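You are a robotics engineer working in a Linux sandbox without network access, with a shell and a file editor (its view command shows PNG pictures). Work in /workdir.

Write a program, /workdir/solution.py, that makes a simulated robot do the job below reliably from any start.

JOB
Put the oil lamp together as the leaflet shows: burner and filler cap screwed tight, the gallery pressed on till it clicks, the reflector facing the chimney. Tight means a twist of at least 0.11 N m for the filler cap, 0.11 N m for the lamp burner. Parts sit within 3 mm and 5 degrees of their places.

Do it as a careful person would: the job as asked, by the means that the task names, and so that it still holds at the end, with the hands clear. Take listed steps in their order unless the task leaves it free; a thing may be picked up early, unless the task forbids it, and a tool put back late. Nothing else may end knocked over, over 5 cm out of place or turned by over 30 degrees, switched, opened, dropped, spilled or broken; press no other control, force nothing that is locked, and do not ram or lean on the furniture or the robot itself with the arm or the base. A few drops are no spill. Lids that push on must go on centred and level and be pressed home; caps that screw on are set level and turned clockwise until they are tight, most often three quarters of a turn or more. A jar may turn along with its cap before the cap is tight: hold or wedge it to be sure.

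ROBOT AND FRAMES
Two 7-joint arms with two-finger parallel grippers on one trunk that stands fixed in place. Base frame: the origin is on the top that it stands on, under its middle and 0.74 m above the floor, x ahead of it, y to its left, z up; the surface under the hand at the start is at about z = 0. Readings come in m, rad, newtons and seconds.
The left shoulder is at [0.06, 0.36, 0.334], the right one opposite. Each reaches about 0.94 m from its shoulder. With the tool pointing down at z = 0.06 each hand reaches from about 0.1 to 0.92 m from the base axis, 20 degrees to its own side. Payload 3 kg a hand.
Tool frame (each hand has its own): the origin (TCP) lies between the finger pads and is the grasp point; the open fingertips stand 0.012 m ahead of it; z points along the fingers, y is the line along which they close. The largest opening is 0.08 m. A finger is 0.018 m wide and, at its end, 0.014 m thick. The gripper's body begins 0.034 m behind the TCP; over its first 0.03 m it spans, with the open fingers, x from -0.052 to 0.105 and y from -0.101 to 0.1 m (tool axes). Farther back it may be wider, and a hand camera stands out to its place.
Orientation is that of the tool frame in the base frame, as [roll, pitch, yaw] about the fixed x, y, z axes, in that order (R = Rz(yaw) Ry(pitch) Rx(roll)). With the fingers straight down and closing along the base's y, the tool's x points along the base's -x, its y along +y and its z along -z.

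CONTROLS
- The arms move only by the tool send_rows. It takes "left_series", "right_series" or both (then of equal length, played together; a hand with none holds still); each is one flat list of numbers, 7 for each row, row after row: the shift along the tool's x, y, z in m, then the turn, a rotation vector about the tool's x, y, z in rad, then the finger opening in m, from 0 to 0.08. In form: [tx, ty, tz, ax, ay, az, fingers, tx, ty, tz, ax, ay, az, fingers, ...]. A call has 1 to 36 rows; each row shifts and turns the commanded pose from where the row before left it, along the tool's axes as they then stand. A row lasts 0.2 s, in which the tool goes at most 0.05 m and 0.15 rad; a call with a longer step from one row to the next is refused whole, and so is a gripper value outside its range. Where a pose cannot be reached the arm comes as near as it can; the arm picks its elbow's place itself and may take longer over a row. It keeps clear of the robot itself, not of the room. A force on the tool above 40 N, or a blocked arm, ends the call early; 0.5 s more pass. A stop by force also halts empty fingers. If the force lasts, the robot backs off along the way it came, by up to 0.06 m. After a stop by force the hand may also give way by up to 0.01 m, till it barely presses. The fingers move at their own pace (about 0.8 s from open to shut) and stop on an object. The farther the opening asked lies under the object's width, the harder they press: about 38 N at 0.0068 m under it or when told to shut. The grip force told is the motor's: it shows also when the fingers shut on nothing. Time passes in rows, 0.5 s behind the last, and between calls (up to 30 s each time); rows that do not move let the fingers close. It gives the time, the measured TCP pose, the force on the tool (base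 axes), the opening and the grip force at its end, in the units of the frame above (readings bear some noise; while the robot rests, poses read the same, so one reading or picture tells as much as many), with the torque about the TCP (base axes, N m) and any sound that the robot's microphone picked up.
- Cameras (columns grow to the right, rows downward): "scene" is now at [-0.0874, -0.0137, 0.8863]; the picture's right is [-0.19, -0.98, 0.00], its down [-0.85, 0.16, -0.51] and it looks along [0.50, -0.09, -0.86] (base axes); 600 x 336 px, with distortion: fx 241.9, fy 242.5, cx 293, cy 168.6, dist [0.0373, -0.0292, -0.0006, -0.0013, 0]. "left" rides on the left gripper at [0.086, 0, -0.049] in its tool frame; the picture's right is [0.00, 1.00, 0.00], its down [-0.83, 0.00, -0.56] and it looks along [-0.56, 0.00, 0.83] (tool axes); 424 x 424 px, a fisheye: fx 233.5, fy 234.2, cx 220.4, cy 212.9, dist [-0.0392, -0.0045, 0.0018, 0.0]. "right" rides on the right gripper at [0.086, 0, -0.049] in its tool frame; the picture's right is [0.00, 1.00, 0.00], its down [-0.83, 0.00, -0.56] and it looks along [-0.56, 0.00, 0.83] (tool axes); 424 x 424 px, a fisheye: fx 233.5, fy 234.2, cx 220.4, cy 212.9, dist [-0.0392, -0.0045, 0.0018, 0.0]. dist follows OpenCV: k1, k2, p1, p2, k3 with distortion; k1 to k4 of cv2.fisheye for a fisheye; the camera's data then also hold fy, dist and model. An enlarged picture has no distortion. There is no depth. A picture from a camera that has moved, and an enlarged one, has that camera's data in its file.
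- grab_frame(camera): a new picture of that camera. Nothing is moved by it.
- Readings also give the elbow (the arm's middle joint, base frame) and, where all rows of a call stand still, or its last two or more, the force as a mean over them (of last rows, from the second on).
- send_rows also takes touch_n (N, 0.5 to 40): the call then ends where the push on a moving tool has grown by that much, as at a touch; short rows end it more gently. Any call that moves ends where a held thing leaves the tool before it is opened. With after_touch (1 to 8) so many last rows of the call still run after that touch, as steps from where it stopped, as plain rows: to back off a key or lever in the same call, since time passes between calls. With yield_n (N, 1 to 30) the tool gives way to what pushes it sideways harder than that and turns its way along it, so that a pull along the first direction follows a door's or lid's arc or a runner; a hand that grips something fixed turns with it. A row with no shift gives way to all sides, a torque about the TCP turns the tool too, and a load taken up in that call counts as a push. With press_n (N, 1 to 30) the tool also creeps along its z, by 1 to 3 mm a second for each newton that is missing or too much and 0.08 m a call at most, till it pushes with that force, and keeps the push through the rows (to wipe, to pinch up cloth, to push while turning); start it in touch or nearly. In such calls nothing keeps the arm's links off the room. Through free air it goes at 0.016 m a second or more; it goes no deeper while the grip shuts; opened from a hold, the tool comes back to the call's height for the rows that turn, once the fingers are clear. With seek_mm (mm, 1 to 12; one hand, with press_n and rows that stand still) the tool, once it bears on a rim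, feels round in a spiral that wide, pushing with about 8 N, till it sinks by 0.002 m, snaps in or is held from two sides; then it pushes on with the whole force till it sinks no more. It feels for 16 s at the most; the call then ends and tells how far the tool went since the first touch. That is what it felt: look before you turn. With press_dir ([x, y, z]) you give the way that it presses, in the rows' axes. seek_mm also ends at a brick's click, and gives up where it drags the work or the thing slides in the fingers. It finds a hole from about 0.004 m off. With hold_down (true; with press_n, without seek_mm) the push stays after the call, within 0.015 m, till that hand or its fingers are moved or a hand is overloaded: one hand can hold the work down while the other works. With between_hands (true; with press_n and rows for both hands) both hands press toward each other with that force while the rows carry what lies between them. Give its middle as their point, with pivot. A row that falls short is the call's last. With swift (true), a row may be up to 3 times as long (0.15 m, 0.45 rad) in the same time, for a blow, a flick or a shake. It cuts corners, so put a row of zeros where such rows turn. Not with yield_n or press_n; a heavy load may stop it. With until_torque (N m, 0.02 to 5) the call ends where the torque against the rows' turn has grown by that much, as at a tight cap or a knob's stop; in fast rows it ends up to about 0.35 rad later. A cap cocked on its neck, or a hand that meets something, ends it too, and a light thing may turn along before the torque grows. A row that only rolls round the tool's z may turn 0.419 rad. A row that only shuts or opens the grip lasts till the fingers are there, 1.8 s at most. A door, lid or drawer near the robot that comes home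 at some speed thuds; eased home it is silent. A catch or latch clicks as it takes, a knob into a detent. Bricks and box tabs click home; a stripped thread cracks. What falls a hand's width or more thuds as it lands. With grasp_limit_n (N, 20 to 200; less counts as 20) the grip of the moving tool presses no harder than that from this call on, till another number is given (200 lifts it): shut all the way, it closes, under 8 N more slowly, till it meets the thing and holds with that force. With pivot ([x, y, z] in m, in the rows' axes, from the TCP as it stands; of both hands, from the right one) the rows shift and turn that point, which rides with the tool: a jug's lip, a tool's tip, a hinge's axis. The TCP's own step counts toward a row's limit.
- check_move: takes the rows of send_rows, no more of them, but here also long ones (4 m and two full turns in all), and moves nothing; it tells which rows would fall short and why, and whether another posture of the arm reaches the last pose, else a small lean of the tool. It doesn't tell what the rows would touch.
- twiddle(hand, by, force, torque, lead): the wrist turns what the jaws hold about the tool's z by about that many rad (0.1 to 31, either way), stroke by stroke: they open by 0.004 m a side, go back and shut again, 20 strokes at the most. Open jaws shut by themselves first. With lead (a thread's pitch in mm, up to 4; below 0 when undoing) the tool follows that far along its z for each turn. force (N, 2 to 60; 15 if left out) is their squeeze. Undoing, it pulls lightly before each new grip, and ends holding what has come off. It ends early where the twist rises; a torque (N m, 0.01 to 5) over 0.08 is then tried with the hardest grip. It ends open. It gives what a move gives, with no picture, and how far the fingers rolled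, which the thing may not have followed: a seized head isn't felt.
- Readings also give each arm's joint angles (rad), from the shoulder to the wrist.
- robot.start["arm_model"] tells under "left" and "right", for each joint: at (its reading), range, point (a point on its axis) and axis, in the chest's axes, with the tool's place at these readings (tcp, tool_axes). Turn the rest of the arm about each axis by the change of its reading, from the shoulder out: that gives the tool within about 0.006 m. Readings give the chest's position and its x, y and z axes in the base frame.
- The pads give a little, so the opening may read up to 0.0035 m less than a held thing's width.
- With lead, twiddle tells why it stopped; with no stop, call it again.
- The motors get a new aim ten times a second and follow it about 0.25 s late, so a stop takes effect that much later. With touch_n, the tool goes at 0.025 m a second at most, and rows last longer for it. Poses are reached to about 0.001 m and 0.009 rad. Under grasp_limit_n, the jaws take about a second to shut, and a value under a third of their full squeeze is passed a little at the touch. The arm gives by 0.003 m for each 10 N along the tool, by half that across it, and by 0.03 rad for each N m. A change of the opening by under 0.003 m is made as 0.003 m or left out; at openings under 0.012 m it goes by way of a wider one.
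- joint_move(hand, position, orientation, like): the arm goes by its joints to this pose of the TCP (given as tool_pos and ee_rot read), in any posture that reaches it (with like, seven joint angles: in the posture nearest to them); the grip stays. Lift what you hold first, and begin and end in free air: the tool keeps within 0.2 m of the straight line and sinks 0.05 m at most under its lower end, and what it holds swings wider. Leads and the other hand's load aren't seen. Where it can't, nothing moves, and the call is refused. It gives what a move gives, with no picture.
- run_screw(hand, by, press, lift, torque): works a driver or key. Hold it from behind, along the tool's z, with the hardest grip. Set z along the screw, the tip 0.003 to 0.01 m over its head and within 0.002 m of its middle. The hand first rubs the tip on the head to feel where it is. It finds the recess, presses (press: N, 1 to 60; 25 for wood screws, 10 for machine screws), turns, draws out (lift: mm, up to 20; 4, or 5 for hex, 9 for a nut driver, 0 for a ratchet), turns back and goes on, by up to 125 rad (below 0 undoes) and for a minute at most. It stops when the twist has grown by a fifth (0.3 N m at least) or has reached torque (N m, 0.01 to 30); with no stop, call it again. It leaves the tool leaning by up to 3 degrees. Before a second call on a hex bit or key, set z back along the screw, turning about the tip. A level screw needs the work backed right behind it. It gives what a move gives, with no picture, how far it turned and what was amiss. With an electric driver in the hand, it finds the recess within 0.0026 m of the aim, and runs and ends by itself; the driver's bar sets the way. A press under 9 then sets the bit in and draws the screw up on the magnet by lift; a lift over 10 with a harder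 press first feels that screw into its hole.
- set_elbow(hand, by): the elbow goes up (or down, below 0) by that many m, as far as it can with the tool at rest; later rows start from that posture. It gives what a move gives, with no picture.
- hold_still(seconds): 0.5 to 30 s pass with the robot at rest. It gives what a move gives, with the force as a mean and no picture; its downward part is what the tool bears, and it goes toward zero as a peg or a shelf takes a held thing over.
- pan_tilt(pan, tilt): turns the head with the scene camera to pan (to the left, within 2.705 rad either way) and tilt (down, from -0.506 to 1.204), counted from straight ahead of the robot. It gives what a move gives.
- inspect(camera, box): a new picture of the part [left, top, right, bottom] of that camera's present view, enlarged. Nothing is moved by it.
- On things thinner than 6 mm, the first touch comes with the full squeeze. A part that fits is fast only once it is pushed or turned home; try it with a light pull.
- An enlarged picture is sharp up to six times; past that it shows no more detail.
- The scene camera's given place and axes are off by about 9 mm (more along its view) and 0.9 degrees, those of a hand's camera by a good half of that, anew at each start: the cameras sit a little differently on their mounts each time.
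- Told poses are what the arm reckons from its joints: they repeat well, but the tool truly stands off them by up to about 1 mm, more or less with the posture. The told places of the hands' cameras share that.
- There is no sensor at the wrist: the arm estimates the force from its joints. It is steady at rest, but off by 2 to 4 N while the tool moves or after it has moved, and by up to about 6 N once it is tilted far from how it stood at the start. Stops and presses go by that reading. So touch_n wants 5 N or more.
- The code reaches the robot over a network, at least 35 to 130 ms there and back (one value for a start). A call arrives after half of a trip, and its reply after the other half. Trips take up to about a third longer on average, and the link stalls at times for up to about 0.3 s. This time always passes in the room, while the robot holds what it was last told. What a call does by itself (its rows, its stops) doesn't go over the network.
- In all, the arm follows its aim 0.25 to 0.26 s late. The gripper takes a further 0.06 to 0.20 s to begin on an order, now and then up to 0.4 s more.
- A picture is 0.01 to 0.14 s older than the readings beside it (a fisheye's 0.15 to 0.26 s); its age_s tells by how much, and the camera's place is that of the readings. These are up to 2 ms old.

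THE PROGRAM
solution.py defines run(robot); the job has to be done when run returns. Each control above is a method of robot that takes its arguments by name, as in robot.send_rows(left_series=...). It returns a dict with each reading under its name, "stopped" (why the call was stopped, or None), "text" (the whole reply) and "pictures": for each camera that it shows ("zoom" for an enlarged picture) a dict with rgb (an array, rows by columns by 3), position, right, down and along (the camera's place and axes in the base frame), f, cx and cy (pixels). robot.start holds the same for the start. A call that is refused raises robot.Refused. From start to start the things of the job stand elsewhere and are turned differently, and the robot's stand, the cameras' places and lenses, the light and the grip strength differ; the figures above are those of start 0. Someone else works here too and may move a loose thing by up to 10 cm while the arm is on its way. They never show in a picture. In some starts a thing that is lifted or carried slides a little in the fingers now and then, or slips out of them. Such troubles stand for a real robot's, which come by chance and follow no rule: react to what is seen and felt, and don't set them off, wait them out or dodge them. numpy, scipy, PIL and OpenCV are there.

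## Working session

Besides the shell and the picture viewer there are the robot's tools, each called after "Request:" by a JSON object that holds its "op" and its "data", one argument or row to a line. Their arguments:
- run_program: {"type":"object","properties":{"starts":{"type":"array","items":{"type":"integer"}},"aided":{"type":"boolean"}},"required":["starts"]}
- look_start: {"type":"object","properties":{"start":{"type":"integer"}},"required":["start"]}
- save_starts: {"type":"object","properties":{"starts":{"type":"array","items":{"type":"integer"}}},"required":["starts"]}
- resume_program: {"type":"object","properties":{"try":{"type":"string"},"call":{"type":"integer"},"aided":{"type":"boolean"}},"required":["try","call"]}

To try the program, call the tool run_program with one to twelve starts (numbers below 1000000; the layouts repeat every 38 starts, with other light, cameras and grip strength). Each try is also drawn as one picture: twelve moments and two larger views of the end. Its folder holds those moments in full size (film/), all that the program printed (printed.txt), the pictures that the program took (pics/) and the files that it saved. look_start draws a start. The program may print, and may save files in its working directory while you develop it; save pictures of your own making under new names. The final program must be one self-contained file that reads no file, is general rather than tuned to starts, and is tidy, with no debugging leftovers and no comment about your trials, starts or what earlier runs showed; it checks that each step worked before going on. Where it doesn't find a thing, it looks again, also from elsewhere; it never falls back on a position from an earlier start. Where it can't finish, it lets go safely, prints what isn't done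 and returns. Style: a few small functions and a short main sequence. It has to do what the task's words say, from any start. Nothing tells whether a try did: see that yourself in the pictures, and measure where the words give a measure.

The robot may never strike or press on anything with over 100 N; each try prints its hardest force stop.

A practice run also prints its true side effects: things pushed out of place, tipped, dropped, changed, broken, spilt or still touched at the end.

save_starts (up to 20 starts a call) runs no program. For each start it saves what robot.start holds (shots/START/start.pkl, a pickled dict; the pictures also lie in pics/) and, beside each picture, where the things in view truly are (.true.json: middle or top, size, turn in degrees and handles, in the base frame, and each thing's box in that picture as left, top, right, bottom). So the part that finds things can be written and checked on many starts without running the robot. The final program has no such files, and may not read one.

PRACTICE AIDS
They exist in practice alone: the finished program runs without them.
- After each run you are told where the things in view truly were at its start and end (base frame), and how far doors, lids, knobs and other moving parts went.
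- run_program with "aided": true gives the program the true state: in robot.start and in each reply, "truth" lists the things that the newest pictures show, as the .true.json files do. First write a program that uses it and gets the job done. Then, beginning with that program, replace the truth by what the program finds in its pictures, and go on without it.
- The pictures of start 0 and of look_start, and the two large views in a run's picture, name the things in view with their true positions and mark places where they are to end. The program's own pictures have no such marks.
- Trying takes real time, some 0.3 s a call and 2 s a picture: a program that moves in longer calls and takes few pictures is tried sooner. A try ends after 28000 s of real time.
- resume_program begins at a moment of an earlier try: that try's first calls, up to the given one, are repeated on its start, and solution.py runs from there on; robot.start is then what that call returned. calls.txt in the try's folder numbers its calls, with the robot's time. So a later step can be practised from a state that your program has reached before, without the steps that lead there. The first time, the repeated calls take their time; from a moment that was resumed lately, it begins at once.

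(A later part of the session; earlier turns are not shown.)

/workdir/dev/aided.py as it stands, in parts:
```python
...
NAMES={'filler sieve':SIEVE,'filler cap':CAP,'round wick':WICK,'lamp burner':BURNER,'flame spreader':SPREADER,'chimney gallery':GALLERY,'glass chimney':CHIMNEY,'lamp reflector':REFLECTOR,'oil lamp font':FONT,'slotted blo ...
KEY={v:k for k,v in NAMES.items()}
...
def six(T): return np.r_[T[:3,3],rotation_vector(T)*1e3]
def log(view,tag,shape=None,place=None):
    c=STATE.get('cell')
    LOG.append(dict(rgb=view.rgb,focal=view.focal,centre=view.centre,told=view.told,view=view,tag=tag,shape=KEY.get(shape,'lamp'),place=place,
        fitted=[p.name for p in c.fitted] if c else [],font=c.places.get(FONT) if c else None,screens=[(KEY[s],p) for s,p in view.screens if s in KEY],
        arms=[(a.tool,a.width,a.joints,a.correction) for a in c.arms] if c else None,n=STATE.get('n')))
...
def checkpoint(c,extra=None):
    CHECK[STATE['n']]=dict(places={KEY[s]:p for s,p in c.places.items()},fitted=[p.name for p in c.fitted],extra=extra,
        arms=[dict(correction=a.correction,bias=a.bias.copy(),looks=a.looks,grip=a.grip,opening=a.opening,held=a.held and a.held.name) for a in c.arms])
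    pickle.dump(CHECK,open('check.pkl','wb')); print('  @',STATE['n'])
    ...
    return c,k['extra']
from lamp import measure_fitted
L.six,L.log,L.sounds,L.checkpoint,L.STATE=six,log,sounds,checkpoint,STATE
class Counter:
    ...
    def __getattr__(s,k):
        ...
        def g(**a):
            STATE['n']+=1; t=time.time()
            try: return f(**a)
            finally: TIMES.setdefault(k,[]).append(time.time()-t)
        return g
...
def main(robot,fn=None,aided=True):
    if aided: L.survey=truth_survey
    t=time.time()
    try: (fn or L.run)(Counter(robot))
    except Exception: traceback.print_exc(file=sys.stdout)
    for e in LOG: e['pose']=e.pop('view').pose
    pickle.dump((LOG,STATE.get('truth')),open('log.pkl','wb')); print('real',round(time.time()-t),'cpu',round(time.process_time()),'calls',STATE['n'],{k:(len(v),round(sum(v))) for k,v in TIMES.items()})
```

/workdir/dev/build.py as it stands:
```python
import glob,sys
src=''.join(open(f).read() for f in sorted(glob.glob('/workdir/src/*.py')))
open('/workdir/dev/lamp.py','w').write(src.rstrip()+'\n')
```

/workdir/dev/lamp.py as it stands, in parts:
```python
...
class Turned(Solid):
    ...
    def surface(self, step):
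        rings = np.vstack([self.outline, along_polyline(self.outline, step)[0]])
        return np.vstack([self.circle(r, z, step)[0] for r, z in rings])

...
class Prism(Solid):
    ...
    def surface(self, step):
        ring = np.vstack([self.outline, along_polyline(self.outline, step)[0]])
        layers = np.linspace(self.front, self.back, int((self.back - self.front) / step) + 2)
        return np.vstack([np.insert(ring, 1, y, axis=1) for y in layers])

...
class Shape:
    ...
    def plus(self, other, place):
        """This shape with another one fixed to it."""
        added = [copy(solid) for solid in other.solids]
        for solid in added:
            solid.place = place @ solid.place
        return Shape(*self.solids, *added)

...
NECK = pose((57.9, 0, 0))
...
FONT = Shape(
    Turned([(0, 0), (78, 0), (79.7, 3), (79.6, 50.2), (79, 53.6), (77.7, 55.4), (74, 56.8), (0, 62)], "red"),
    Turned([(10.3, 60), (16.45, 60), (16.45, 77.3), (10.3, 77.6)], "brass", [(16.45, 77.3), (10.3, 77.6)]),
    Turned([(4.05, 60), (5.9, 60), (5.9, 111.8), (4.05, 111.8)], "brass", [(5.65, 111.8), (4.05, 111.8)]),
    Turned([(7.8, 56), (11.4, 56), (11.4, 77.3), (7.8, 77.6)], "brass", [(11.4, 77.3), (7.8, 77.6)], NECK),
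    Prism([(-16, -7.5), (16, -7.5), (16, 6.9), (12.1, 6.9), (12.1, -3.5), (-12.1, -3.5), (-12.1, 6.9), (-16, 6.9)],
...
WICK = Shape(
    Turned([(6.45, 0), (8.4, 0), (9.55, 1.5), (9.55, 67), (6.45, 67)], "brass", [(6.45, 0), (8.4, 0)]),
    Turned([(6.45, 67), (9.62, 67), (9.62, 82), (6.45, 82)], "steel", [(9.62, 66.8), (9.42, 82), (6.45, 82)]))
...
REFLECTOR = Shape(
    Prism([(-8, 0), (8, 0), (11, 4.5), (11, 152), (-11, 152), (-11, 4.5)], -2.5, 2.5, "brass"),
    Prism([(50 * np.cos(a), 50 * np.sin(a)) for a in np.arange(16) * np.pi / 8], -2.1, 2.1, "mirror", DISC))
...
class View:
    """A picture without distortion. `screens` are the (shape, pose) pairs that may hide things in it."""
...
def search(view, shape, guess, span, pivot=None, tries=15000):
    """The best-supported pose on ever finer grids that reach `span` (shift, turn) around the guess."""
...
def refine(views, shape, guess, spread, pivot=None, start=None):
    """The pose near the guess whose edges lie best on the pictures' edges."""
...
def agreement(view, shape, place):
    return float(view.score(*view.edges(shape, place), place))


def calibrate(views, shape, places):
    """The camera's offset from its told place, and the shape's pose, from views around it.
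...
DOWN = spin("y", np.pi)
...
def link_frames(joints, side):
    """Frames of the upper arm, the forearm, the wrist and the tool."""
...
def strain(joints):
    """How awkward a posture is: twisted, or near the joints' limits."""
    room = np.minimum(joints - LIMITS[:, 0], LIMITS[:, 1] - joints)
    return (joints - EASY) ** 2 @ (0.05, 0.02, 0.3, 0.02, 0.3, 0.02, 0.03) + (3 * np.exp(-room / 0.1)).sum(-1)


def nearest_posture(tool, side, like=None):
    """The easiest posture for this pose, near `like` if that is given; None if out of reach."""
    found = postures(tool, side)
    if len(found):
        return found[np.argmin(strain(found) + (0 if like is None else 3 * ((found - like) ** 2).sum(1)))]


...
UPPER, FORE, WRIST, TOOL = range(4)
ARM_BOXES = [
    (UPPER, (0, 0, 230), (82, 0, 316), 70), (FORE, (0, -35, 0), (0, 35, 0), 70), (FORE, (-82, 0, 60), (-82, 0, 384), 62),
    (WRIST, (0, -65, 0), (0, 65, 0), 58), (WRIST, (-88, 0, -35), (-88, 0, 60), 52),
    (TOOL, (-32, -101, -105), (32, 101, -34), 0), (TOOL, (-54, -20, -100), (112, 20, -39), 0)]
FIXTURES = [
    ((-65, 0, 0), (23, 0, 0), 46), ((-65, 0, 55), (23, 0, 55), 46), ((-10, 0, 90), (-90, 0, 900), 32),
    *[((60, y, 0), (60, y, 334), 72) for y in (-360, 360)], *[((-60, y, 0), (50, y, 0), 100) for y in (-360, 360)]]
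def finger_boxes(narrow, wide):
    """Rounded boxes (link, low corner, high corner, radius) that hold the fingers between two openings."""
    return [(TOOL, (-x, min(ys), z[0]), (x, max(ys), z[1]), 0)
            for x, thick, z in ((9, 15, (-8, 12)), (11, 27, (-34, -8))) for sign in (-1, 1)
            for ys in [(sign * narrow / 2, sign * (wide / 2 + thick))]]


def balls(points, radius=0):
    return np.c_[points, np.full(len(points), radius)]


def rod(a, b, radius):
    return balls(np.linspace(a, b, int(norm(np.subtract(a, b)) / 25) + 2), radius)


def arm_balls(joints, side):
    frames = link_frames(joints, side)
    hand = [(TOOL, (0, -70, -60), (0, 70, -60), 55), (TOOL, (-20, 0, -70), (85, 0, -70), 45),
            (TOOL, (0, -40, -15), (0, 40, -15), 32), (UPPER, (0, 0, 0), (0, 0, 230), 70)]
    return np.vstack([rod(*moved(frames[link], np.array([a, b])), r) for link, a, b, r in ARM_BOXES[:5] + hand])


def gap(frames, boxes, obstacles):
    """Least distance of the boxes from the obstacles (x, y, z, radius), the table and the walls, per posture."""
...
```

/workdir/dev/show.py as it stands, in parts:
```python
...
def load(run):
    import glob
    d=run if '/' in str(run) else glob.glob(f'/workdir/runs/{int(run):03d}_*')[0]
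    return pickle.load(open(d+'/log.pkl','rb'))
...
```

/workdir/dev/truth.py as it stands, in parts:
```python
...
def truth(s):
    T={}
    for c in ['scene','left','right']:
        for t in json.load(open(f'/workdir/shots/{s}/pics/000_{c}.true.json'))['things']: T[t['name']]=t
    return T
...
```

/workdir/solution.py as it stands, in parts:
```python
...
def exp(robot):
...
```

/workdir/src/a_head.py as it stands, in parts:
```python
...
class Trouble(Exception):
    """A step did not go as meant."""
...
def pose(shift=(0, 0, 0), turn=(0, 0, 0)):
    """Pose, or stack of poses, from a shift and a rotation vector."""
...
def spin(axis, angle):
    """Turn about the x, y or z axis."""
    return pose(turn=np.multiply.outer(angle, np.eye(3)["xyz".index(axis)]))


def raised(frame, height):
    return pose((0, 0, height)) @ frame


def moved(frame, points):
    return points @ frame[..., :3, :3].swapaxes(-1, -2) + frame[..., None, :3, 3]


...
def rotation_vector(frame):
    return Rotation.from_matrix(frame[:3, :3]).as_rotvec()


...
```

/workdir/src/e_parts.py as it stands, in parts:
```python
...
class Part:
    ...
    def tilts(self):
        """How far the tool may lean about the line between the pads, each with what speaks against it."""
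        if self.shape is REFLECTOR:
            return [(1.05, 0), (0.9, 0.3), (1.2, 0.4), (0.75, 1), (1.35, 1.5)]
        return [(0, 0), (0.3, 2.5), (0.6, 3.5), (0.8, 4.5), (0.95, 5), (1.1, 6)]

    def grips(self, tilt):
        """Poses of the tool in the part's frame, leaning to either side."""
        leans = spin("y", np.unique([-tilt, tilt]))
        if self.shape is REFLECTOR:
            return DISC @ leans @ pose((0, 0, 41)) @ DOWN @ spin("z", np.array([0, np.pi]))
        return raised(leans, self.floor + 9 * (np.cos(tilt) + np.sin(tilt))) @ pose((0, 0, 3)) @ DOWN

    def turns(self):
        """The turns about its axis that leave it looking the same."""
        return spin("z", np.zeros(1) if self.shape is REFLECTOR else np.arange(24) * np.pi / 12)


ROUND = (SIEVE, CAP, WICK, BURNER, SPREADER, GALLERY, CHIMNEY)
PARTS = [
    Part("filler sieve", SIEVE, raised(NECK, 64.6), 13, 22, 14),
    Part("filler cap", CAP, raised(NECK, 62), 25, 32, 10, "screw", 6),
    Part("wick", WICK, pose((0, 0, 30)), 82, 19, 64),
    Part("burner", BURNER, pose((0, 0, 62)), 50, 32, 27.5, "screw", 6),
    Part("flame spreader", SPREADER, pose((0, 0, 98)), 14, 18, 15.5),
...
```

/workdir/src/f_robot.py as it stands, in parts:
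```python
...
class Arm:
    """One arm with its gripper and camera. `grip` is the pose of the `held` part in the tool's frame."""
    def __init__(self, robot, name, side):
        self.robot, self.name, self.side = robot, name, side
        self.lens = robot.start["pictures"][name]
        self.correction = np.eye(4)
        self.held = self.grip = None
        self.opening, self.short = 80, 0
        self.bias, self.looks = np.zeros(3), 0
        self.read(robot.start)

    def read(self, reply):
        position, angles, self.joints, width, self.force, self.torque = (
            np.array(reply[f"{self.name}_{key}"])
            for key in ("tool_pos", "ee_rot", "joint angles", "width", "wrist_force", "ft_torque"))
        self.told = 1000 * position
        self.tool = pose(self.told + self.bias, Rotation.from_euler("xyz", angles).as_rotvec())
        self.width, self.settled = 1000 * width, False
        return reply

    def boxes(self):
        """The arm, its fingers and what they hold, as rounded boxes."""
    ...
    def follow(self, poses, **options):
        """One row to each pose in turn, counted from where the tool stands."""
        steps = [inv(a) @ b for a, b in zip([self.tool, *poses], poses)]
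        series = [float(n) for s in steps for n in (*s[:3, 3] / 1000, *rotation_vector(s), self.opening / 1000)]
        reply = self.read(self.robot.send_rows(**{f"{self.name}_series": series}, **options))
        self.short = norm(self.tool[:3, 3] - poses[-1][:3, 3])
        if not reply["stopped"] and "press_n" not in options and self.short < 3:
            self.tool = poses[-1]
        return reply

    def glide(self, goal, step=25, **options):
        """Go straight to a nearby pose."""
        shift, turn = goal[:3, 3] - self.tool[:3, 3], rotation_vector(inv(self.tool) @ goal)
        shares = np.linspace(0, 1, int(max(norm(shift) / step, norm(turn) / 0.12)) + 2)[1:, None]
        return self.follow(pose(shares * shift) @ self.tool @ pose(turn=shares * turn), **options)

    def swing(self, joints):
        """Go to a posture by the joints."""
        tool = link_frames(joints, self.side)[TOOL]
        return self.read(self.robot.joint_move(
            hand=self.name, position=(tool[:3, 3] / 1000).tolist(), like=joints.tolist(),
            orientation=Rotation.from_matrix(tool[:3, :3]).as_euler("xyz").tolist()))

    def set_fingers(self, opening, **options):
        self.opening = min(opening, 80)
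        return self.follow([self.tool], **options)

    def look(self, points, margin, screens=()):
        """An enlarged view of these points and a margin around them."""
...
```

```bash
cd /workdir; cp -r src src_v1; python3 - <<'E'
import re
p='src/e_parts.py'; s=open(p).read()
s=s.replace('raised(NECK, 62), 25, 32, 10, "screw", 6)','raised(NECK, 65.6), 21, 32, 12, "screw", 6)').replace('50, 32, 27.5, "screw", 6)','50, 32, 30, "screw", 8)')
open(p,'w').write(s)
E
cat > src/g_cell.py <<'E'
# ---------------------------------------------------------------- the robot among the things

READY = np.array([0.39, 0, 0, 1.7, 0, 1.4, 0.39])
PARKED = np.array([-0.45, -0.3, 0, 1.85, 0, 1.59, -0.45])


def split(a, b, step):
    """Postures from after `a` up to `b`, no joint moving more than `step` between them."""
    return np.linspace(a, b, int(np.max(abs(a - b) / step)) + 2)[1:]


class Cell:
    """Both arms, the poses of the things on the table by their shapes, and the parts that are on the lamp."""

    def __init__(self, robot):
        self.robot = robot
        self.arms = [Arm(robot, "left", 1), Arm(robot, "right", -1)]
        self.places, self.fitted = {}, []
        self.sightings, self.errors = {}, []

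    def sighted(self, shape, place):
        """Note where the head's camera shows a thing, allowing for that camera's errors found so far."""
        self.sightings[shape] = place
        weights = [1 / (norm(spot - place[:2, 3]) ** 2 + 1) for spot, _ in self.errors]
        error = np.average([error for _, error in self.errors], 0, weights) if weights else (0, 0)
        self.places[shape] = pose((*error, 0)) @ place

    def measured(self, shape, place):
        """Note where a hand's camera shows a thing."""
        sighting = self.sightings.pop(shape, None)
        if sighting is not None and norm((place - self.places[shape])[:2, 3]) < (15 if self.errors else 40):
            self.errors.append((sighting[:2, 3], (place - sighting)[:2, 3]))
        self.places[shape] = place
        for thing in self.sightings.items():
            self.sighted(*thing)

    def forget(self, shape):
        self.places.pop(shape, None)
        self.sightings.pop(shape, None)

    def seat(self, part):
        return self.places[FONT] @ part.seat

    def things(self, without=None):
        on_lamp = [(part.shape, self.seat(part)) for part in self.fitted if FONT in self.places]
        return [thing for thing in [*self.places.items(), *on_lamp] if thing[0] is not without]

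    def lamp(self, without=None):
        """The font and the parts on it, as one shape."""
        shape = FONT
        for part in self.fitted:
            shape = shape if part is without else shape.plus(part.shape, part.seat)
        return shape

    def obstacles(self, arm, without=None, other=PARKED):
        """What this arm has to keep clear of while the other arm is in the posture `other`."""
        things = [balls(moved(place, shape.surface), 5 * (shape in self.sightings)) for shape, place in self.things(without)]
        return np.vstack([*things, *[rod(*fixture) for fixture in FIXTURES], arm_balls(other, -arm.side) + (0, 0, 0, 40)])

    def other(self, arm):
        return self.arms[arm is self.arms[0]]

    def travel(self, arm, goal):
        """Go to a posture, by the lowest route that keeps well clear of everything."""
        obstacles, boxes = self.obstacles(arm, other=self.other(arm).joints), arm.boxes()

        def above(joints, level):
            tool = link_frames(joints, arm.side)[TOOL]
            return nearest_posture(raised(tool, level - tool[2, 3]), arm.side, joints) if level > tool[2, 3] else joints

        def room(route):
            path = np.vstack([split(a, b, (0.05, 0.05, 0.05, 0.05, 0.1, 0.1, 0.2)) for a, b in zip(route[:-1], route[1:])])
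            return gap(link_frames(path, arm.side), boxes, obstacles).min()
        at_ends = gap(link_frames(np.array([arm.joints, goal]), arm.side), boxes, obstacles).min()
        for wanted, via, level in product((30, 15, 5), ([], [READY]), (0, 180, 250, 320, 390, 460)):
            route = [arm.joints, above(arm.joints, level), *via, above(goal, level), goal]
            if all(joints is not None for joints in route) and room(route) >= min(wanted, at_ends - 2):
                if all(map(arm.swing, route[1:])):
                    return
        raise Trouble("there is no clear route")

    def park(self, arm):
        if abs(arm.joints - PARKED).max() > 0.3:
            self.travel(arm, PARKED)

    def go(self, arm, goal):
        self.park(self.other(arm))
        self.travel(arm, goal)


@dataclass
class Way:
    """A clear approach: from the posture `hover` straight down to the pose `tool`."""
    cost: float
    tool: np.ndarray
    hover: np.ndarray


def approach(arm, tool, lift, fingers, obstacles):
    """The way down to a tool pose from `lift` above it, or None if it is out of reach or not clear."""
    low = nearest_posture(tool, arm.side)
    hover = None if low is None else nearest_posture(raised(tool, lift), arm.side, low)
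    if hover is None or abs(hover - low).max() > 0.8:
        return None
    frames = link_frames(np.linspace(low, hover, 5), arm.side)
    tight = gap(frames, fingers, obstacles).min()
    room = gap(frames, ARM_BOXES, obstacles).min() if tight > 0.5 else 0
    if room > 3:
        return Way(max(strain(low), strain(hover)) + 3 * np.exp(-room / 8) + np.exp(-tight / 3), tool, hover)


def best_approach(arm, tools, lift, fingers, obstacles):
    ways = [approach(arm, tool, lift, fingers, obstacles) for tool in tools]
    return min(filter(None, ways), key=lambda way: way.cost, default=None)


E
python3 - <<'E'
p='/workdir/src/f_robot.py'; s=open(p).read()
a=s.index('    def swing('); b=s.index('    def set_fingers')
s=s[:a]+'''    def swing(self, goal):
        """Go to a posture by the joints. False if the robot finds no way there."""
        for joints in split(self.joints, goal, (1.5, 1.2, 1.5, 1.2, 1.5, 1.5, 6)) if abs(goal - self.joints).max() > 0.02 else []:
            tool = link_frames(joints, self.side)[TOOL]
            try:
                reply = self.read(self.robot.joint_move(
                    hand=self.name, position=(tool[:3, 3] / 1000).tolist(), like=joints.tolist(),
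                    orientation=Rotation.from_matrix(tool[:3, :3]).as_euler("xyz").tolist()))
            except self.robot.Refused:
                print('  REFUSED', self.name, joints, tool[:3, 3])  # DBG
                return False
            if reply["stopped"]:
                raise Trouble(reply["stopped"])
        return True

'''+s[b:]
s=s.replace('''        self.opening, self.short = 80, 0
''','''        self.opening, self.heard = 80, ""
''').replace('''        self.short = norm(self.tool[:3, 3] - poses[-1][:3, 3])
        if not reply["stopped"] and "press_n" not in options and self.short < 3:''','''        if not reply["stopped"] and "press_n" not in options and norm((self.tool - poses[-1])[:3, 3]) < 3:''')
s=s.replace('''        self.width, self.settled = 1000 * width, False
''','''        self.width, self.settled = 1000 * width, False
        self.heard += str(reply.get("heard", ""))
        note(self, reply)  # DBG
''')
s=s.replace('''        shares = np.linspace(0, 1, int(max(norm(shift) / step, norm(turn) / 0.12)) + 2)[1:, None]''','''        shares = np.linspace(0, 1, min(int(max(norm(shift) / step, norm(turn) / 0.12)), 35) + 2)[1:, None]''')
s=s.replace('''    def set_fingers(''','''    def roll(self, angle, **options):
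        """Turn about the tool's own axis."""
        return self.follow([self.tool @ spin("z", a) for a in np.linspace(0, angle, int(abs(angle) / 0.4) + 2)[1:]], **options)

    def set_fingers(''')
open(p,'w').write(s)
E
cat > src/h_look.py <<'E'
# ---------------------------------------------------------------- measuring with a hand's camera

SEEN = 0.42


def corners_of(shape, place):
    return moved(place, shape.surface[::5])


def fit_standing(view, shape, guess, reach):
    """The pose of a thing that stands within `reach` of the guess, and how well the picture bears it out."""
    turn = 0.01 * reach * (shape not in ROUND)
    lean = 0.02 * (shape in (WICK, REFLECTOR))
    start = search(view, shape, guess, (reach, reach, 0, 0, 0, turn))
    place = refine([view], shape, start, (3, 3, 0.3, lean, lean, turn / 4))
    return place, agreement(view, shape, place)


def viewpoint(cell, arm, spot, offset, roll):
    """A clear posture with the tool pointing down at `offset` (in its own axes) from a spot, its last joint near `roll`."""
    obstacles = cell.obstacles(arm)
    for extra in (0, 60, 120):
        tools = pose(spot + (0, 0, extra)) @ spin("z", np.arange(18) * np.pi / 9) @ DOWN @ pose(offset)
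        ways = [way for tool in tools if (way := approach(arm, tool, 0, arm.boxes()[len(ARM_BOXES):], obstacles))]
        if any(way.cost < 1.5 for way in ways):
            break
    if not ways:
        raise Trouble("there is no clear place to look from")
    return min(ways, key=lambda way: way.cost + abs(way.hover[6] - roll)).hover


def calibrate_on_font(cell, arm):
    """Find how the hand's camera sits on its mount, by looking at the font from several sides."""
    views, places = [], []
    for offset, roll in (((20, -60, -270), -2.6), ((-30, 60, -180), -1.3), ((-30, 60, -270), 0), ((20, -60, -180), 1.3)):
        cell.go(arm, viewpoint(cell, arm, cell.places[FONT][:3, 3], offset, roll))
        views.append(arm.look(corners_of(FONT, cell.places[FONT]), 25, cell.things(FONT)))
        start = search(views[-1], FONT, cell.places[FONT], (30, 30, 10, 0, 0, 0.2))
        places.append(refine(views[-1:], FONT, start, (3, 3, 3, 0.015, 0.015, 0.03)))
        log(views[-1], 'cal', FONT, places[-1])  # DBG
    correction, font = calibrate(views, FONT, places)
    print('cal', six(correction), six(font), [round(agreement(v, FONT, font), 2) for v in views])  # DBG
    if min(agreement(view, FONT, font) for view in views) < SEEN:
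        cell.forget(FONT)
        raise Trouble("the font is not where it was seen")
    arm.correction = correction
    cell.measured(FONT, font)


def measure_loose(cell, arm, shape):
    """Measure a thing on the table. True if it stands about where it was thought to."""
    guess = cell.places[shape]
    view = arm.look(corners_of(shape, guess), 30, cell.things(shape))
    place, quality = fit_standing(view, shape, guess, 28)
    print('  loose', six(place), six(inv(guess) @ place)[:2], round(quality, 2), true(shape))  # DBG
    log(view, 'loose', shape, place)  # DBG
    if quality < SEEN:
        cell.forget(shape)
        raise Trouble("it is not where it was seen")
    cell.measured(shape, place)
    return norm((place - guess)[:3, 3]) < 15


def measure_mouth(cell, arm, part):
    """Measure the lamp close to the part's seat, and return the view."""
    lamp, guess, seat = cell.lamp(part), cell.places[FONT], cell.seat(part)
    pivot = raised(seat, part.entry)
    aim = corners_of(part.shape, seat) if part in cell.fitted else moved(seat, np.array([(0, 0, 10), (0, 0, part.entry)]))
    hidden = [t for t in cell.things(FONT) if t[0] in cell.places or t[0] is part.shape]
    view = arm.look(aim, 25 if part in cell.fitted else 40, hidden)
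    start = search(view, lamp, guess, (6, 6, 0, 0, 0, 0), pivot)
    font = refine([view], lamp, guess, (3, 3, 0.3, 0, 0, 0.01), pivot, start)
    print('  mouth', six(inv(pivot) @ font @ inv(guess) @ pivot), round(agreement(view, lamp, font), 2))  # DBG
    log(view, 'close', lamp, font)  # DBG
    if agreement(view, lamp, font) < SEEN:
        cell.forget(FONT)
        raise Trouble("the lamp is not where it was seen")
    cell.places[FONT] = font
    return view


def measure_held(arm):
    """Measure how the part sits in the fingers, where it may have slid or tipped."""
    shape = arm.held.shape
    view = arm.look(corners_of(shape, arm.tool @ arm.grip), 10)
    guess = arm.tool @ arm.grip
    places = [refine([view], shape, guess, (x / 2, 0.3, z / 2, 0.004, tilt / 2, 0.004), arm.tool,
                     search(view, shape, guess, (x, 0, z * (z > 1), 0, tilt * (tilt > 0.01), 0), arm.tool))
              for x, z, tilt in ((1.5, 0.8, 0.008), (3, 12, 0.008), (3, 12, 0.25))]
    merits = [agreement(view, shape, place) - 0.06 * freedom for freedom, place in enumerate(places)]
    place = places[np.argmax(merits)]
    print('  held', np.argmax(merits), *[(six(inv(arm.tool) @ p @ inv(guess) @ arm.tool)[[0, 1, 2, 4]].round(1).tolist(), round(agreement(view, shape, p), 2)) for p in places])  # DBG
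    log(view, 'held', shape, place)  # DBG
    arm.grip = inv(arm.tool) @ place


def measure_fitted(cell, arm, part):
    """How high a part on the lamp stands above its seat."""
    view = measure_mouth(cell, arm, part)
    seat = cell.seat(part)
    view.screens = cell.things(part.shape) + view.screens[-1:]
    start = search(view, part.shape, raised(seat, 5), (1.5, 1.5, 10, 0, 0, 0))
    place = refine([view], part.shape, seat, (0.3, 0.3, 5, 0.02, 0.02, 0.02 * (part.shape not in ROUND)), start=start)
    print('  fitted', six(inv(seat) @ place), round(agreement(view, part.shape, place), 2), true(part.shape))  # DBG
    log(view, 'fitted', part.shape, place)  # DBG
    return (place - seat)[2, 3]


E
cat > src/j_job.py <<'E'
# ---------------------------------------------------------------- the job

LEAD = 2.0


def way_to_seat(cell, arm, part, grip):
    return best_approach(arm, cell.seat(part) @ part.turns() @ grip, part.entry + 35,
                         finger_boxes(part.width, part.width + 8), cell.obstacles(arm, part.shape))


def choose_grip(cell, part):
    """The arm and the way down to a grip with which the part can be both taken and fitted."""
    options = []
    for tilt, penalty in part.tilts():
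        if options and min(options)[0] < penalty + 1:
            break
        for arm, grip in product(cell.arms, part.grips(tilt)):
            tools = [t for t in cell.places[part.shape] @ part.turns() @ grip if abs(t[2, 1]) < 0.15 and t[2, 2] < -0.2]
            take = best_approach(arm, tools, 60, finger_boxes(part.width, min(80, part.width + 22)),
                                 cell.obstacles(arm, part.shape))
            put = take and way_to_seat(cell, arm, part, grip)
            if put:
                options.append((take.cost + put.cost + penalty, len(options), arm, take))
    if not options:
        raise Trouble("there is no clear way to grip it")
    return min(options)[2:]


def pick(cell, part):
    """Take the part from the table, and return the arm that holds it."""
    for _ in range(3):
        arm, way = choose_grip(cell, part)
        grip = inv(cell.places[part.shape]) @ way.tool
        print(part.name, arm.name, 'cost', round(way.cost, 2), 'tilt', round(np.arccos(-way.tool[2, 2]), 2), way.hover.round(2), STATE.get('clock'))  # DBG
        cell.go(arm, way.hover)
        if measure_loose(cell, arm, part.shape):
            break
    place = cell.places[part.shape]
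    arm.opening = min(80, part.width + 22)
    arm.glide(raised(place @ grip, 28), step=9)
    if not arm.glide(place @ grip, step=4, touch_n=10)["stopped"]:
        arm.set_fingers(0, grasp_limit_n=200 if part.fastening == "click" else 30)
    print('  grip', round(arm.width, 1))  # DBG
    if abs(arm.width + 1 - part.width) < min(3.5, part.width - 2):
        arm.held, arm.grip = part, inv(arm.tool) @ place
        cell.forget(part.shape)
    else:
        arm.set_fingers(part.width + 22)
    arm.glide(raised(arm.tool, 60))
    if arm.held is None:
        raise Trouble("the fingers missed it")
    return arm


def lower(arm, part, goal):
    """Let the held part down into its seat, feeling for the way in if it catches on a rim."""
    def height():
        return ((arm.tool - goal) @ arm.grip)[2, 3]
    down = (-goal[2, :3]).tolist()
    arm.glide(raised(goal, part.entry + 4))
    arm.look(goal[:3, 3], 40)
    print('  over', ((arm.tool - goal) @ arm.grip)[:3, 3])  # DBG
    for _ in range(3):
        reply = arm.glide(raised(arm.tool, part.rest / 2 - 1 - height()), step=3, touch_n=8)
        print('  in', STATE['n'], ((arm.tool - goal) @ arm.grip)[:3, 3], arm.force, bool(reply['stopped']))  # DBG
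        if height() > part.rest + 2:
            reply = arm.follow([arm.tool] * 5, press_n=10, seek_mm=4, press_dir=down)
            print('  seek', STATE['n'], ((arm.tool - goal) @ arm.grip)[:3, 3], arm.force, reply['stopped'])  # DBG
        if height() < part.rest + 2:
            break
    if part.fastening == "click":
        arm.follow([arm.tool] * 8, press_n=28, press_dir=down)
        print('  press', ((arm.tool - goal) @ arm.grip)[:3, 3], arm.force, arm.heard)  # DBG
    return height() < part.rest + 2


def insert(cell, arm, part):
    """Carry the held part to the lamp, put it in its seat and let go."""
    way = way_to_seat(cell, arm, part, inv(arm.grip))
    seat = inv(cell.places[FONT]) @ way.tool @ arm.grip
    cell.go(arm, way.hover)
    measure_held(arm)
    measure_mouth(cell, arm, part)
    goal = cell.places[FONT] @ seat @ inv(arm.grip)
    checkpoint(cell, goal)  # DBG
    if not lower(arm, part, goal):
        arm.glide(raised(goal, part.entry + 35), step=10)
        raise Trouble("it does not go in")
    arm.set_fingers(part.width + 8)
    arm.held = None
    cell.fitted.append(part)
    arm.glide(raised(arm.tool, 45))


def choose_arc(cell, part):
    """The arm, the way down and the angle for the longest clear stroke that turns the part clockwise."""
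    options, fingers = [], finger_boxes(part.width, part.width + 10)
    for arm, turn in product(cell.arms, part.turns()[::6]):
        joints = nearest_posture(cell.seat(part) @ turn @ part.grips(0)[0], arm.side)
        if joints is not None:
            rolled = np.tile(joints, (29, 1))
            rolled[:, 6] = np.linspace(-2.8, 1.4, 29)[::-arm.side]
            obstacles, run = cell.obstacles(arm, part.shape), []
            for tool in link_frames(rolled, arm.side)[TOOL]:
                way = approach(arm, tool, 45, fingers, obstacles)
                run = run + [way] if way and way.cost < 3 else []
                if len(run) > 8:
                    cost = max(way.cost for way in run) + 30 / len(run) + norm(arm.tool[:3, 3] - tool[:3, 3]) / 1000
                    options.append((cost, len(options), arm, run[0], 0.15 * (len(run) - 1)))
    if not options:
        raise Trouble("there is no room to turn it")
    return min(options)[2:]


def tighten(cell, part):
    """Run the part down its thread in long strokes, then pull it tight."""
    arm, way, arc = choose_arc(cell, part)
    grip = inv(cell.seat(part)) @ way.tool
    print('  arc', arm.name, round(arc, 2), way.hover, STATE.get('clock'))  # DBG
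    cell.go(arm, way.hover)
    arm.opening, resisted, tight = part.width + 10, False, False
    for _ in range(25):
        height = measure_fitted(cell, arm, part)
        start = raised(cell.seat(part) @ grip, height)
        arm.glide(start, step=8)
        before = arm.joints[6]
        if height > 0.8 and not resisted:
            arm.set_fingers(0, grasp_limit_n=20)
            resisted = arm.roll(min(arc, 2 * np.pi * (height - 0.3) / LEAD), press_n=4, until_torque=0.2)["stopped"]
            print('  turn', round(arm.joints[6] - before, 2), arm.force, arm.torque, bool(resisted))  # DBG
            arm.set_fingers(part.width + 10)
        else:
            reply = arm.read(cell.robot.twiddle(hand=arm.name, by=1.2, force=15, torque=0.25, lead=LEAD))
            print('  twiddle', STATE['n'], reply['stopped'], '|', reply['text'].split('head pan')[1], reply['clock'])  # DBG
            resisted, tight = False, float(reply["fingers rolled"]) < 0.9
        if tight:
            break
        turned = rotation_vector(inv(start) @ arm.tool)[2]
        arm.roll(-((turned + 1) % (2 * np.pi) - 1))
    arm.glide(raised(arm.tool, 45))


def assemble(cell, part):
    for _ in range(4):
        try:
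            if part not in cell.fitted:
                insert(cell, next((arm for arm in cell.arms if arm.held is part), None) or pick(cell, part), part)
                checkpoint(cell)  # DBG
            if part.fastening == "screw":
                tighten(cell, part)
            arm = min(cell.arms, key=lambda arm: norm(arm.tool[:3, 3] - cell.seat(part)[:3, 3]))
            height = measure_fitted(cell, arm, part)
            if part.name == 'burner':  # DBG
                for p in (PARTS[3], PARTS[5], PARTS[6]): p.seat = raised(p.seat, height)  # DBG
            checkpoint(cell)  # DBG
            return
        except Trouble as trouble:
            print(f"{part.name}: {trouble}")
            refind(cell)  # DBG
    raise Trouble(f"the {part.name} is not fitted")


def run(robot):
    cell = Cell(robot)
    survey(cell)
    for arm in cell.arms:
        calibrate_on_font(cell, arm)
    checkpoint(cell)  # DBG
    for part in PARTS:
        assemble(cell, part)
E
python3 - <<'E'
p='/workdir/dev/aided.py'; s=open(p).read()
s=s.replace("from lamp import measure_fitted\n",'''def true(shape):
    t=STATE.get('now',{}).get(KEY[shape]); return '' if t is None else f"T{(np.array([*t['centre'],t['foot_top_z'][0]])*1e3).round().tolist()}"
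def note(arm,r):
    STATE['clock']=r['clock']
    if r.get('heard') or (r.get('stopped') and 'as was asked' not in r['stopped'] and 'amount asked' not in r['stopped'] and 'it sank' not in r['stopped']): print('  !',STATE.get('n'),r['clock'],r.get('heard'),r.get('stopped'))
    if arm.held is not None and arm.opening==0 and arm.width<arm.held.width-4 and not STATE.get('lost'): STATE['lost']=True; print('  ! LOST',STATE.get('n'),r['clock'],arm.width,arm.tool[:3,3])
def refind(cell):
    for a in cell.arms:
        if a.held is not None and a.width<a.held.width-4: a.held=None; a.set_fingers(80); STATE['lost']=False
    want=[s for s in [FONT]+[p.shape for p in PARTS if p not in cell.fitted and all(a.held is not p for a in cell.arms)] if s not in cell.places]
    if want:
        for a in cell.arms: cell.park(a)
        r=cell.robot.grab_frame(camera='scene'); log(View(r['pictures']['scene']),'scene'); W=places({t['name']:t for t in r['truth']})
        for t in r['truth']:
            if NAMES.get(t['name']) in want: print('  refind',{k:v for k,v in t.items() if k!='box'}); cell.places[NAMES[t['name']]]=W[NAMES[t['name']]]
L.true,L.note,L.refind=true,note,refind
''')
s=s.replace('''            try: return f(**a)
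''','''            try:
                r=f(**a)
                for t_ in r.get('truth',[]) if k in('inspect','grab_frame') else []:
                    o=STATE.setdefault('now',{}).get(t_['name']); STATE['now'][t_['name']]=t_
                    if o and norm(np.subtract(o['centre'],t_['centre']))>.004 and abs(o['centre'][2]-t_['centre'][2])<.003 and t_['foot_top_z'][0]<.01: print('  ! MOVED',STATE['n'],t_['name'],o['centre'],t_['centre'],o['yaw'],t_['yaw'])
                return r
''')
open(p,'w').write(s)
E
python3 dev/build.py; cat > dev/t7.py <<'E'
"""offline planner check"""
import aided,truth,sys,time,pickle
from aided import *
class R:
    class Refused(Exception): pass
for s in eval(sys.argv[1]):
    r=R(); r.start=pickle.load(open(f'/workdir/shots/{s}/start.pkl','rb')); c=Cell(r); W=places(truth.truth(s)); t=time.time()
    for sh,p in W.items(): c.sighted(sh,p)
    c.measured(FONT,W[FONT]); out=[]
    for a in c.arms:
        out.append([round(viewpoint(c,a,W[FONT][:3,3],o,ro)[6],1).item() for o,ro in (((20, -60, -270), -2.6), ((-30, 60, -180), -1.3), ((-30, 60, -270), 0), ((20, -60, -180), 1.3))])
    for p in PARTS:
        if p.shape in c.places:
            try:
                a,w=choose_grip(c,p); put=way_to_seat(c,a,p,inv(c.places[p.shape])@w.tool); out.append(f"{a.name[0]}{np.arccos(-w.tool[2,2]):.1f}/{w.cost:.1f}/{put.cost:.1f}"); a.tool=put.tool
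            except Trouble: out.append('FAIL '+p.name)
        c.forget(p.shape); c.fitted.append(p)
        if p.fastening=='screw':
            try: a,w,arc=choose_arc(c,p); out.append(f"[{a.name[0]}{arc:.1f}]")
            except Trouble: out.append('FAILARC')
    print(s,*out,round(time.time()-t),flush=True)
E
cd dev; (python3 t7.py "range(0,38,2)" > /tmp/a.txt 2>&1 &) ; timeout 560 python3 t7.py "range(1,38,2)" > /tmp/b.txt 2>&1; sleep 10; cat /tmp/a.txt /tmp/b.txt
```

```text
0 [-2.7, -1.4, 0.1, 1.4] [-2.4, -0.3, 0.2, -1.6] r0.0/0.1/3.4 l0.0/0.1/0.6 [l2.1] l0.0/0.0/0.4 l0.0/0.1/0.3 [l4.2] l0.0/0.1/0.7 l0.0/0.5/1.0 l0.3/0.8/0.1 r1.1/1.1/0.4 25
2 [-2.6, -1.4, -0.1, 1.1] [-2.6, -0.9, 0.1, 1.4] r0.3/0.2/2.5 l0.3/1.4/0.5 [l4.2] r0.0/0.0/0.7 l0.0/0.0/0.3 [l4.2] r0.0/0.1/0.9 l0.0/0.7/0.9 l0.0/1.3/0.0 r0.9/2.4/0.5 26
/workdir/dev/t7.py:15: RuntimeWarning: invalid value encountered in arccos
  a,w=choose_grip(c,p); put=way_to_seat(c,a,p,inv(c.places[p.shape])@w.tool); out.append(f"{a.name[0]}{np.arccos(-w.tool[2,2]):.1f}/{w.cost:.1f}/{put.cost:.1f}"); a.tool=put.tool
4 [-2.6, -1.4, -0.2, 1.4] [-2.5, -1.1, -0.1, 1.1] l0.0/1.7/1.0 l0.0/0.8/0.6 [l4.2] l0.0/0.2/0.4 rnan/0.1/0.4 [l4.2] l0.0/0.3/0.6 lnan/1.6/0.9 l0.0/0.5/0.0 r1.2/0.4/1.5 21
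6 [-2.6, -1.3, -0.1, 1.2] [-2.4, -1.0, 0.0, 1.4] l0.0/0.1/1.0 l0.3/0.8/0.3 [l4.2] r0.0/0.1/0.6 r0.0/0.1/0.5 [l4.2] r0.0/0.4/0.9 lnan/0.9/1.0 r0.3/1.6/0.0 r1.1/1.0/1.8 22
8 [-2.8, -1.2, -0.1, 1.3] [-2.7, -1.3, 0.1, 1.5] r0.0/0.2/1.0 l0.3/1.5/0.4 [r4.2] r0.0/0.2/0.4 r0.0/1.1/0.3 [r4.2] rnan/1.5/0.6 l0.0/0.6/1.5 l0.3/1.0/0.1 r1.1/0.5/0.3 21
10 [-2.7, -1.4, 0.1, 1.4] [-2.6, -1.2, -0.1, 1.1] r0.3/1.2/1.1 r0.6/0.3/0.7 [l1.6] r0.0/0.0/0.5 r0.0/0.1/0.3 [r4.2] r0.6/1.3/0.6 l0.0/2.1/1.0 l0.0/0.1/0.0 r1.4/0.7/6.8 30
12 [-2.6, -1.4, -0.1, 1.1] [-2.6, -1.2, -0.1, 1.3] r0.3/1.5/1.1 l0.0/0.1/0.6 [l4.2] r0.0/0.8/0.6 r0.0/0.8/0.5 [l4.2] r0.0/0.2/0.8 r0.0/1.4/1.1 l0.3/0.7/0.1 r1.1/0.8/4.1 26
14 [-2.5, -1.3, -0.1, 1.2] [-2.5, -0.4, -0.1, 1.4] l0.0/0.0/1.0 l0.3/0.2/0.3 [l2.1] r0.0/0.1/0.8 rnan/0.0/0.7 [l4.2] l0.0/1.2/0.6 l0.0/2.2/0.9 l0.0/1.8/0.0 r0.9/0.4/2.1 23
16 [-2.8, -1.2, -0.0, 1.3] [-2.6, -1.2, -0.2, 1.1] l0.0/0.1/2.7 r0.3/1.1/0.3 [r4.0] r0.3/0.1/0.5 r0.0/0.1/0.3 [r4.2] l0.0/0.9/1.4 r0.0/0.9/1.0 l0.0/0.0/0.4 r0.8/0.3/1.4 23
18 [-2.4, -1.2, 0.0, 1.3] [-2.5, -1.1, -0.0, 1.2] r0.0/1.8/1.0 l0.0/0.3/0.6 [r4.2] l0.0/0.8/0.4 r0.0/0.1/0.3 [r4.2] r0.0/0.1/0.6 lnan/1.6/1.0 l0.0/0.6/0.0 r0.9/0.4/0.8 19
20 [-2.7, -1.1, 0.0, 1.3] [-2.6, -0.1, 0.2, -0.8] l0.0/0.2/1.1 l0.0/0.6/0.7 [l4.2] l0.0/0.1/0.5 l0.0/0.2/0.4 [l4.2] l0.0/0.1/0.7 l0.0/0.8/1.0 l0.0/0.1/0.1 r1.1/0.4/0.4 21
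22 [-2.4, -1.2, 0.0, 1.3] [-2.7, -1.3, 0.2, 1.5] rnan/1.1/1.0 r0.6/0.9/0.3 [r4.2] r0.0/0.0/0.4 rnan/0.2/0.3 [l4.0] l0.3/0.5/0.5 l0.0/1.7/0.9 l0.3/0.2/0.1 r0.9/3.6/1.5 24
24 [-2.7, -1.2, 0.1, 1.3] [-2.4, -1.4, 0.1, 1.3] r0.6/0.4/0.3 [r4.2] r0.0/0.1/0.4 r0.0/2.6/0.3 [r4.2] r0.0/0.1/0.7 l0.3/1.5/0.8 l0.0/0.6/0.1 r0.9/1.8/0.8 25
26 [-2.7, -1.4, -1.1, 1.3] [-1.8, -1.4, -0.3, 1.3] r0.6/1.8/2.0 r0.0/0.2/0.6 [r4.2] r0.3/0.1/0.4 r0.6/0.6/0.3 [r4.2] r0.0/0.7/0.7 r0.0/1.2/1.0 l0.3/0.1/1.3 l1.1/1.9/0.4 31
28 [-2.6, -1.4, 0.1, 1.4] [-2.6, -1.2, -0.2, 1.1] l0.6/2.1/1.0 r0.0/0.8/0.6 [l4.2] l0.0/0.5/1.6 r0.3/1.0/0.3 [r4.2] l0.0/0.1/1.9 r0.0/1.0/0.9 l0.0/0.1/0.7 l1.1/0.5/0.9 25
30 [-2.6, -1.4, -0.2, 1.5] [-2.5, -1.1, -0.1, 1.2] r0.0/0.9/1.1 r0.0/0.3/0.7 [r4.2] r0.0/0.0/0.4 r0.0/1.5/0.3 [r4.2] r0.3/0.3/0.7 l0.0/0.5/2.1 r0.0/0.3/0.1 r1.1/0.8/1.8 22
32 [-2.7, -1.4, 0.1, 1.4] [-2.6, -1.2, -0.2, 1.5] r0.0/0.1/1.0 r0.3/0.5/0.4 [r4.0] r0.0/0.1/0.5 r0.0/0.4/0.3 [r4.2] r0.0/1.4/0.7 l0.0/1.0/0.9 l0.0/0.1/0.0 r1.1/0.5/0.3 22
34 [-2.7, -1.1, 0.1, 1.3] [-2.5, -1.1, -0.1, 1.2] r0.0/1.2/1.2 l0.0/0.2/0.6 [l4.2] r0.0/0.0/0.4 r0.3/0.2/0.3 [r4.2] r0.0/0.1/0.7 l0.3/0.7/0.9 l0.6/0.2/0.2 r1.1/0.7/0.6 26
36 [-2.5, -1.4, -0.2, 1.4] [-1.9, -1.4, 0.0, 1.3] r0.3/0.2/0.7 r0.0/0.6/0.6 [r4.2] r0.0/0.0/0.4 r0.6/1.5/0.4 [r4.2] l0.3/1.4/1.5 r0.0/2.5/1.0 l0.3/1.2/0.5 l0.8/0.6/1.5 28
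1 [-2.7, -1.1, 0.1, 1.4] [-2.7, -1.4, 0.1, 1.4] r0.0/1.3/1.0 r0.0/0.2/0.6 [r4.2] r0.0/0.1/0.4 r0.3/0.6/0.4 [r4.2] r0.8/0.7/0.6 r0.0/1.4/1.0 l0.0/0.5/0.1 l1.1/2.7/0.4 25
3 [-2.6, -1.4, 0.1, 1.4] [-2.7, -1.4, 0.1, 1.3] r0.3/0.3/1.5 l0.0/0.2/0.6 [l4.2] r0.0/1.4/0.5 r0.3/0.5/0.3 [r4.2] r0.0/1.3/1.0 l0.3/0.1/0.2 r1.1/0.8/0.5 22
/workdir/dev/t7.py:15: RuntimeWarning: invalid value encountered in arccos
  a,w=choose_grip(c,p); put=way_to_seat(c,a,p,inv(c.places[p.shape])@w.tool); out.append(f"{a.name[0]}{np.arccos(-w.tool[2,2]):.1f}/{w.cost:.1f}/{put.cost:.1f}"); a.tool=put.tool
5 [-2.6, -1.4, -0.1, 1.1] [-2.4, -1.0, 0.1, 1.2] lnan/0.1/1.0 r0.0/0.1/0.9 [l4.2] l0.0/0.4/0.4 r0.0/0.1/0.4 [l4.2] r0.0/1.0/0.8 l0.0/2.2/1.0 l0.0/0.1/0.1 r1.1/0.7/0.8 20
7 [-2.6, -1.3, -0.1, 1.4] [-2.6, -0.9, 0.2, 1.4] l0.0/0.5/1.0 l0.0/0.1/0.6 [l4.0] r0.0/0.0/0.7 r0.0/0.9/0.6 [l4.2] r0.0/0.1/0.9 l0.0/0.6/0.9 l0.6/1.7/0.1 r0.8/0.3/4.7 22
9 [-2.6, -1.4, -0.1, 1.4] [-2.6, -0.9, 0.1, 1.5] rnan/0.2/1.7 l0.0/1.2/0.6 [l4.2] l0.0/0.1/0.4 r0.0/0.0/0.5 [l4.2] r0.0/1.4/0.9 l0.0/0.7/0.9 l0.3/0.5/0.1 r1.1/0.8/1.3 20
11 [-2.6, -1.4, -0.2, 1.7] [-2.6, 0.1, 0.0, -1.8] r0.3/0.4/4.8 r0.6/0.4/1.8 [l4.2] l0.3/0.6/0.4 l0.0/0.1/0.3 [l4.2] l0.0/0.1/0.7 l0.0/0.5/1.0 l0.0/2.3/0.1 r1.1/1.2/0.9 30
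13 [-2.7, -1.1, 0.1, 1.4] [-2.4, -1.4, 0.1, 1.3] rnan/0.1/1.0 r0.0/0.3/0.6 [r4.0] r0.0/0.3/0.4 l0.6/0.5/0.3 [r4.2] l0.0/0.0/0.7 l0.0/1.3/1.0 l0.0/0.6/0.1 r1.1/1.0/0.5 23
15 [-2.8, -1.3, -0.1, 1.2] [-2.5, -1.5, 0.3, 1.2] r0.0/0.1/1.1 r0.0/0.1/0.7 [r4.2] l0.0/0.3/1.9 r0.3/0.7/0.5 [r4.2] r0.8/0.6/0.6 r0.0/1.3/1.0 lnan/0.0/0.8 r1.1/0.8/0.5 25
17 [-3.0, -1.3, -0.2, 1.4] [-2.8, -1.8, 0.0, 1.3] l0.6/0.7/0.9 rnan/0.1/1.7 [r4.2] r0.3/0.2/0.5 l0.0/0.3/2.8 [r4.2] l0.0/0.1/3.3 r0.0/2.2/1.0 l0.0/0.1/1.6 r1.1/0.5/0.3 23
19 [-2.7, -1.2, 0.0, 1.3] [-2.6, -1.2, -0.1, 1.1] l0.3/0.6/0.3 [l4.2] r0.6/0.3/0.5 r0.3/0.6/0.3 [r4.2] l0.0/1.1/1.6 l0.0/0.8/1.9 l0.0/0.1/0.5 r0.9/1.2/0.8 23
21 [-2.6, -1.0, -0.1, 1.7] [-2.4, 0.3, 0.1, -2.1] l0.0/0.2/1.9 l0.0/0.2/1.6 [l4.2] l0.0/2.4/0.4 l0.0/3.4/0.3 [l4.2] l0.0/1.0/0.7 l0.0/0.6/1.0 l0.0/0.0/0.1 l0.9/1.0/0.7 23
23 [-2.6, -1.4, -0.1, 1.4] [-2.5, -1.0, -0.0, 1.5] l0.3/0.8/2.1 l0.0/0.1/0.6 [l1.6] r0.0/0.0/0.6 l0.0/0.0/0.3 [l4.2] lnan/0.8/0.9 l0.0/0.9/0.0 r1.1/0.4/0.8 22
25 [-2.8, -1.2, -0.0, 1.3] [-2.6, -0.5, 0.2, -0.5] l0.0/0.9/1.0 r0.0/1.2/2.6 [l4.2] l0.0/0.1/0.5 r0.0/0.0/0.9 [l4.2] lnan/0.1/0.7 l0.0/1.2/1.0 l0.0/0.0/0.1 r1.1/0.5/1.0 24
27 [-2.7, -1.2, 0.1, 1.3] [-2.7, -0.6, 0.1, -1.2] l0.3/2.8/0.6 l0.3/1.4/0.3 [l4.2] r0.0/0.0/2.3 l0.0/0.1/0.3 [l4.2] l0.0/0.2/0.7 l0.3/2.4/0.9 l0.8/0.8/0.1 r0.9/3.4/0.7 36
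29 [-2.4, -1.2, 0.0, 1.3] [-2.4, -0.7, 0.0, 1.7] l0.6/0.4/1.0 l0.0/0.5/0.6 [l4.0] l0.0/0.0/0.4 l0.0/0.1/0.3 [l4.2] l0.0/0.6/0.7 l0.0/0.6/1.0 l0.6/1.1/0.2 l1.1/0.4/0.5 29
31 [-2.5, -1.2, -0.0, 1.3] [-2.5, -1.3, -0.0, 1.7] l0.6/1.0/0.6 l0.0/0.7/0.6 [l4.2] l0.0/0.5/0.4 l0.0/0.0/0.3 [l4.2] r0.0/0.1/1.8 l0.0/0.9/1.0 l0.0/2.1/0.0 r1.1/0.4/0.9 24
33 [-2.5, -1.3, -0.0, 1.2] [-2.6, -0.9, 0.2, 1.5] l0.0/0.3/1.0 l0.0/0.7/0.6 [l1.9] r0.0/0.0/1.8 r0.0/1.6/1.7 [l4.2] l0.0/0.1/0.6 l0.0/1.7/0.9 r0.6/0.4/0.0 r1.2/1.5/3.2 24
35 [-2.4, -1.2, -0.0, 1.2] [-2.6, -1.2, -0.1, 1.2] r0.0/0.1/1.0 r0.3/0.3/0.3 [r4.2] l0.0/2.3/0.4 r0.0/0.1/0.3 [r4.2] r0.0/0.1/0.6 l0.0/1.9/0.9 l0.0/0.2/0.0 r1.1/0.6/1.1 23
37 [-2.7, -1.4, 0.1, 1.4] [-2.7, -1.3, 0.1, 1.4] r0.0/1.5/1.0 r0.0/0.2/0.6 [r4.2] r0.0/0.5/0.4 r0.0/0.1/0.3 [r4.2] r0.0/0.1/0.7 l0.0/0.5/1.2 l0.0/0.2/0.2 r1.1/0.6/0.3 20
```

```bash
cd /workdir; cat > solution.py <<'E'
import sys; sys.path.insert(0,'/workdir/dev')
import aided
def run(robot): aided.main(robot)
E
cp solution.py dev/wrap_aided.py
```

```text
(no output)
```

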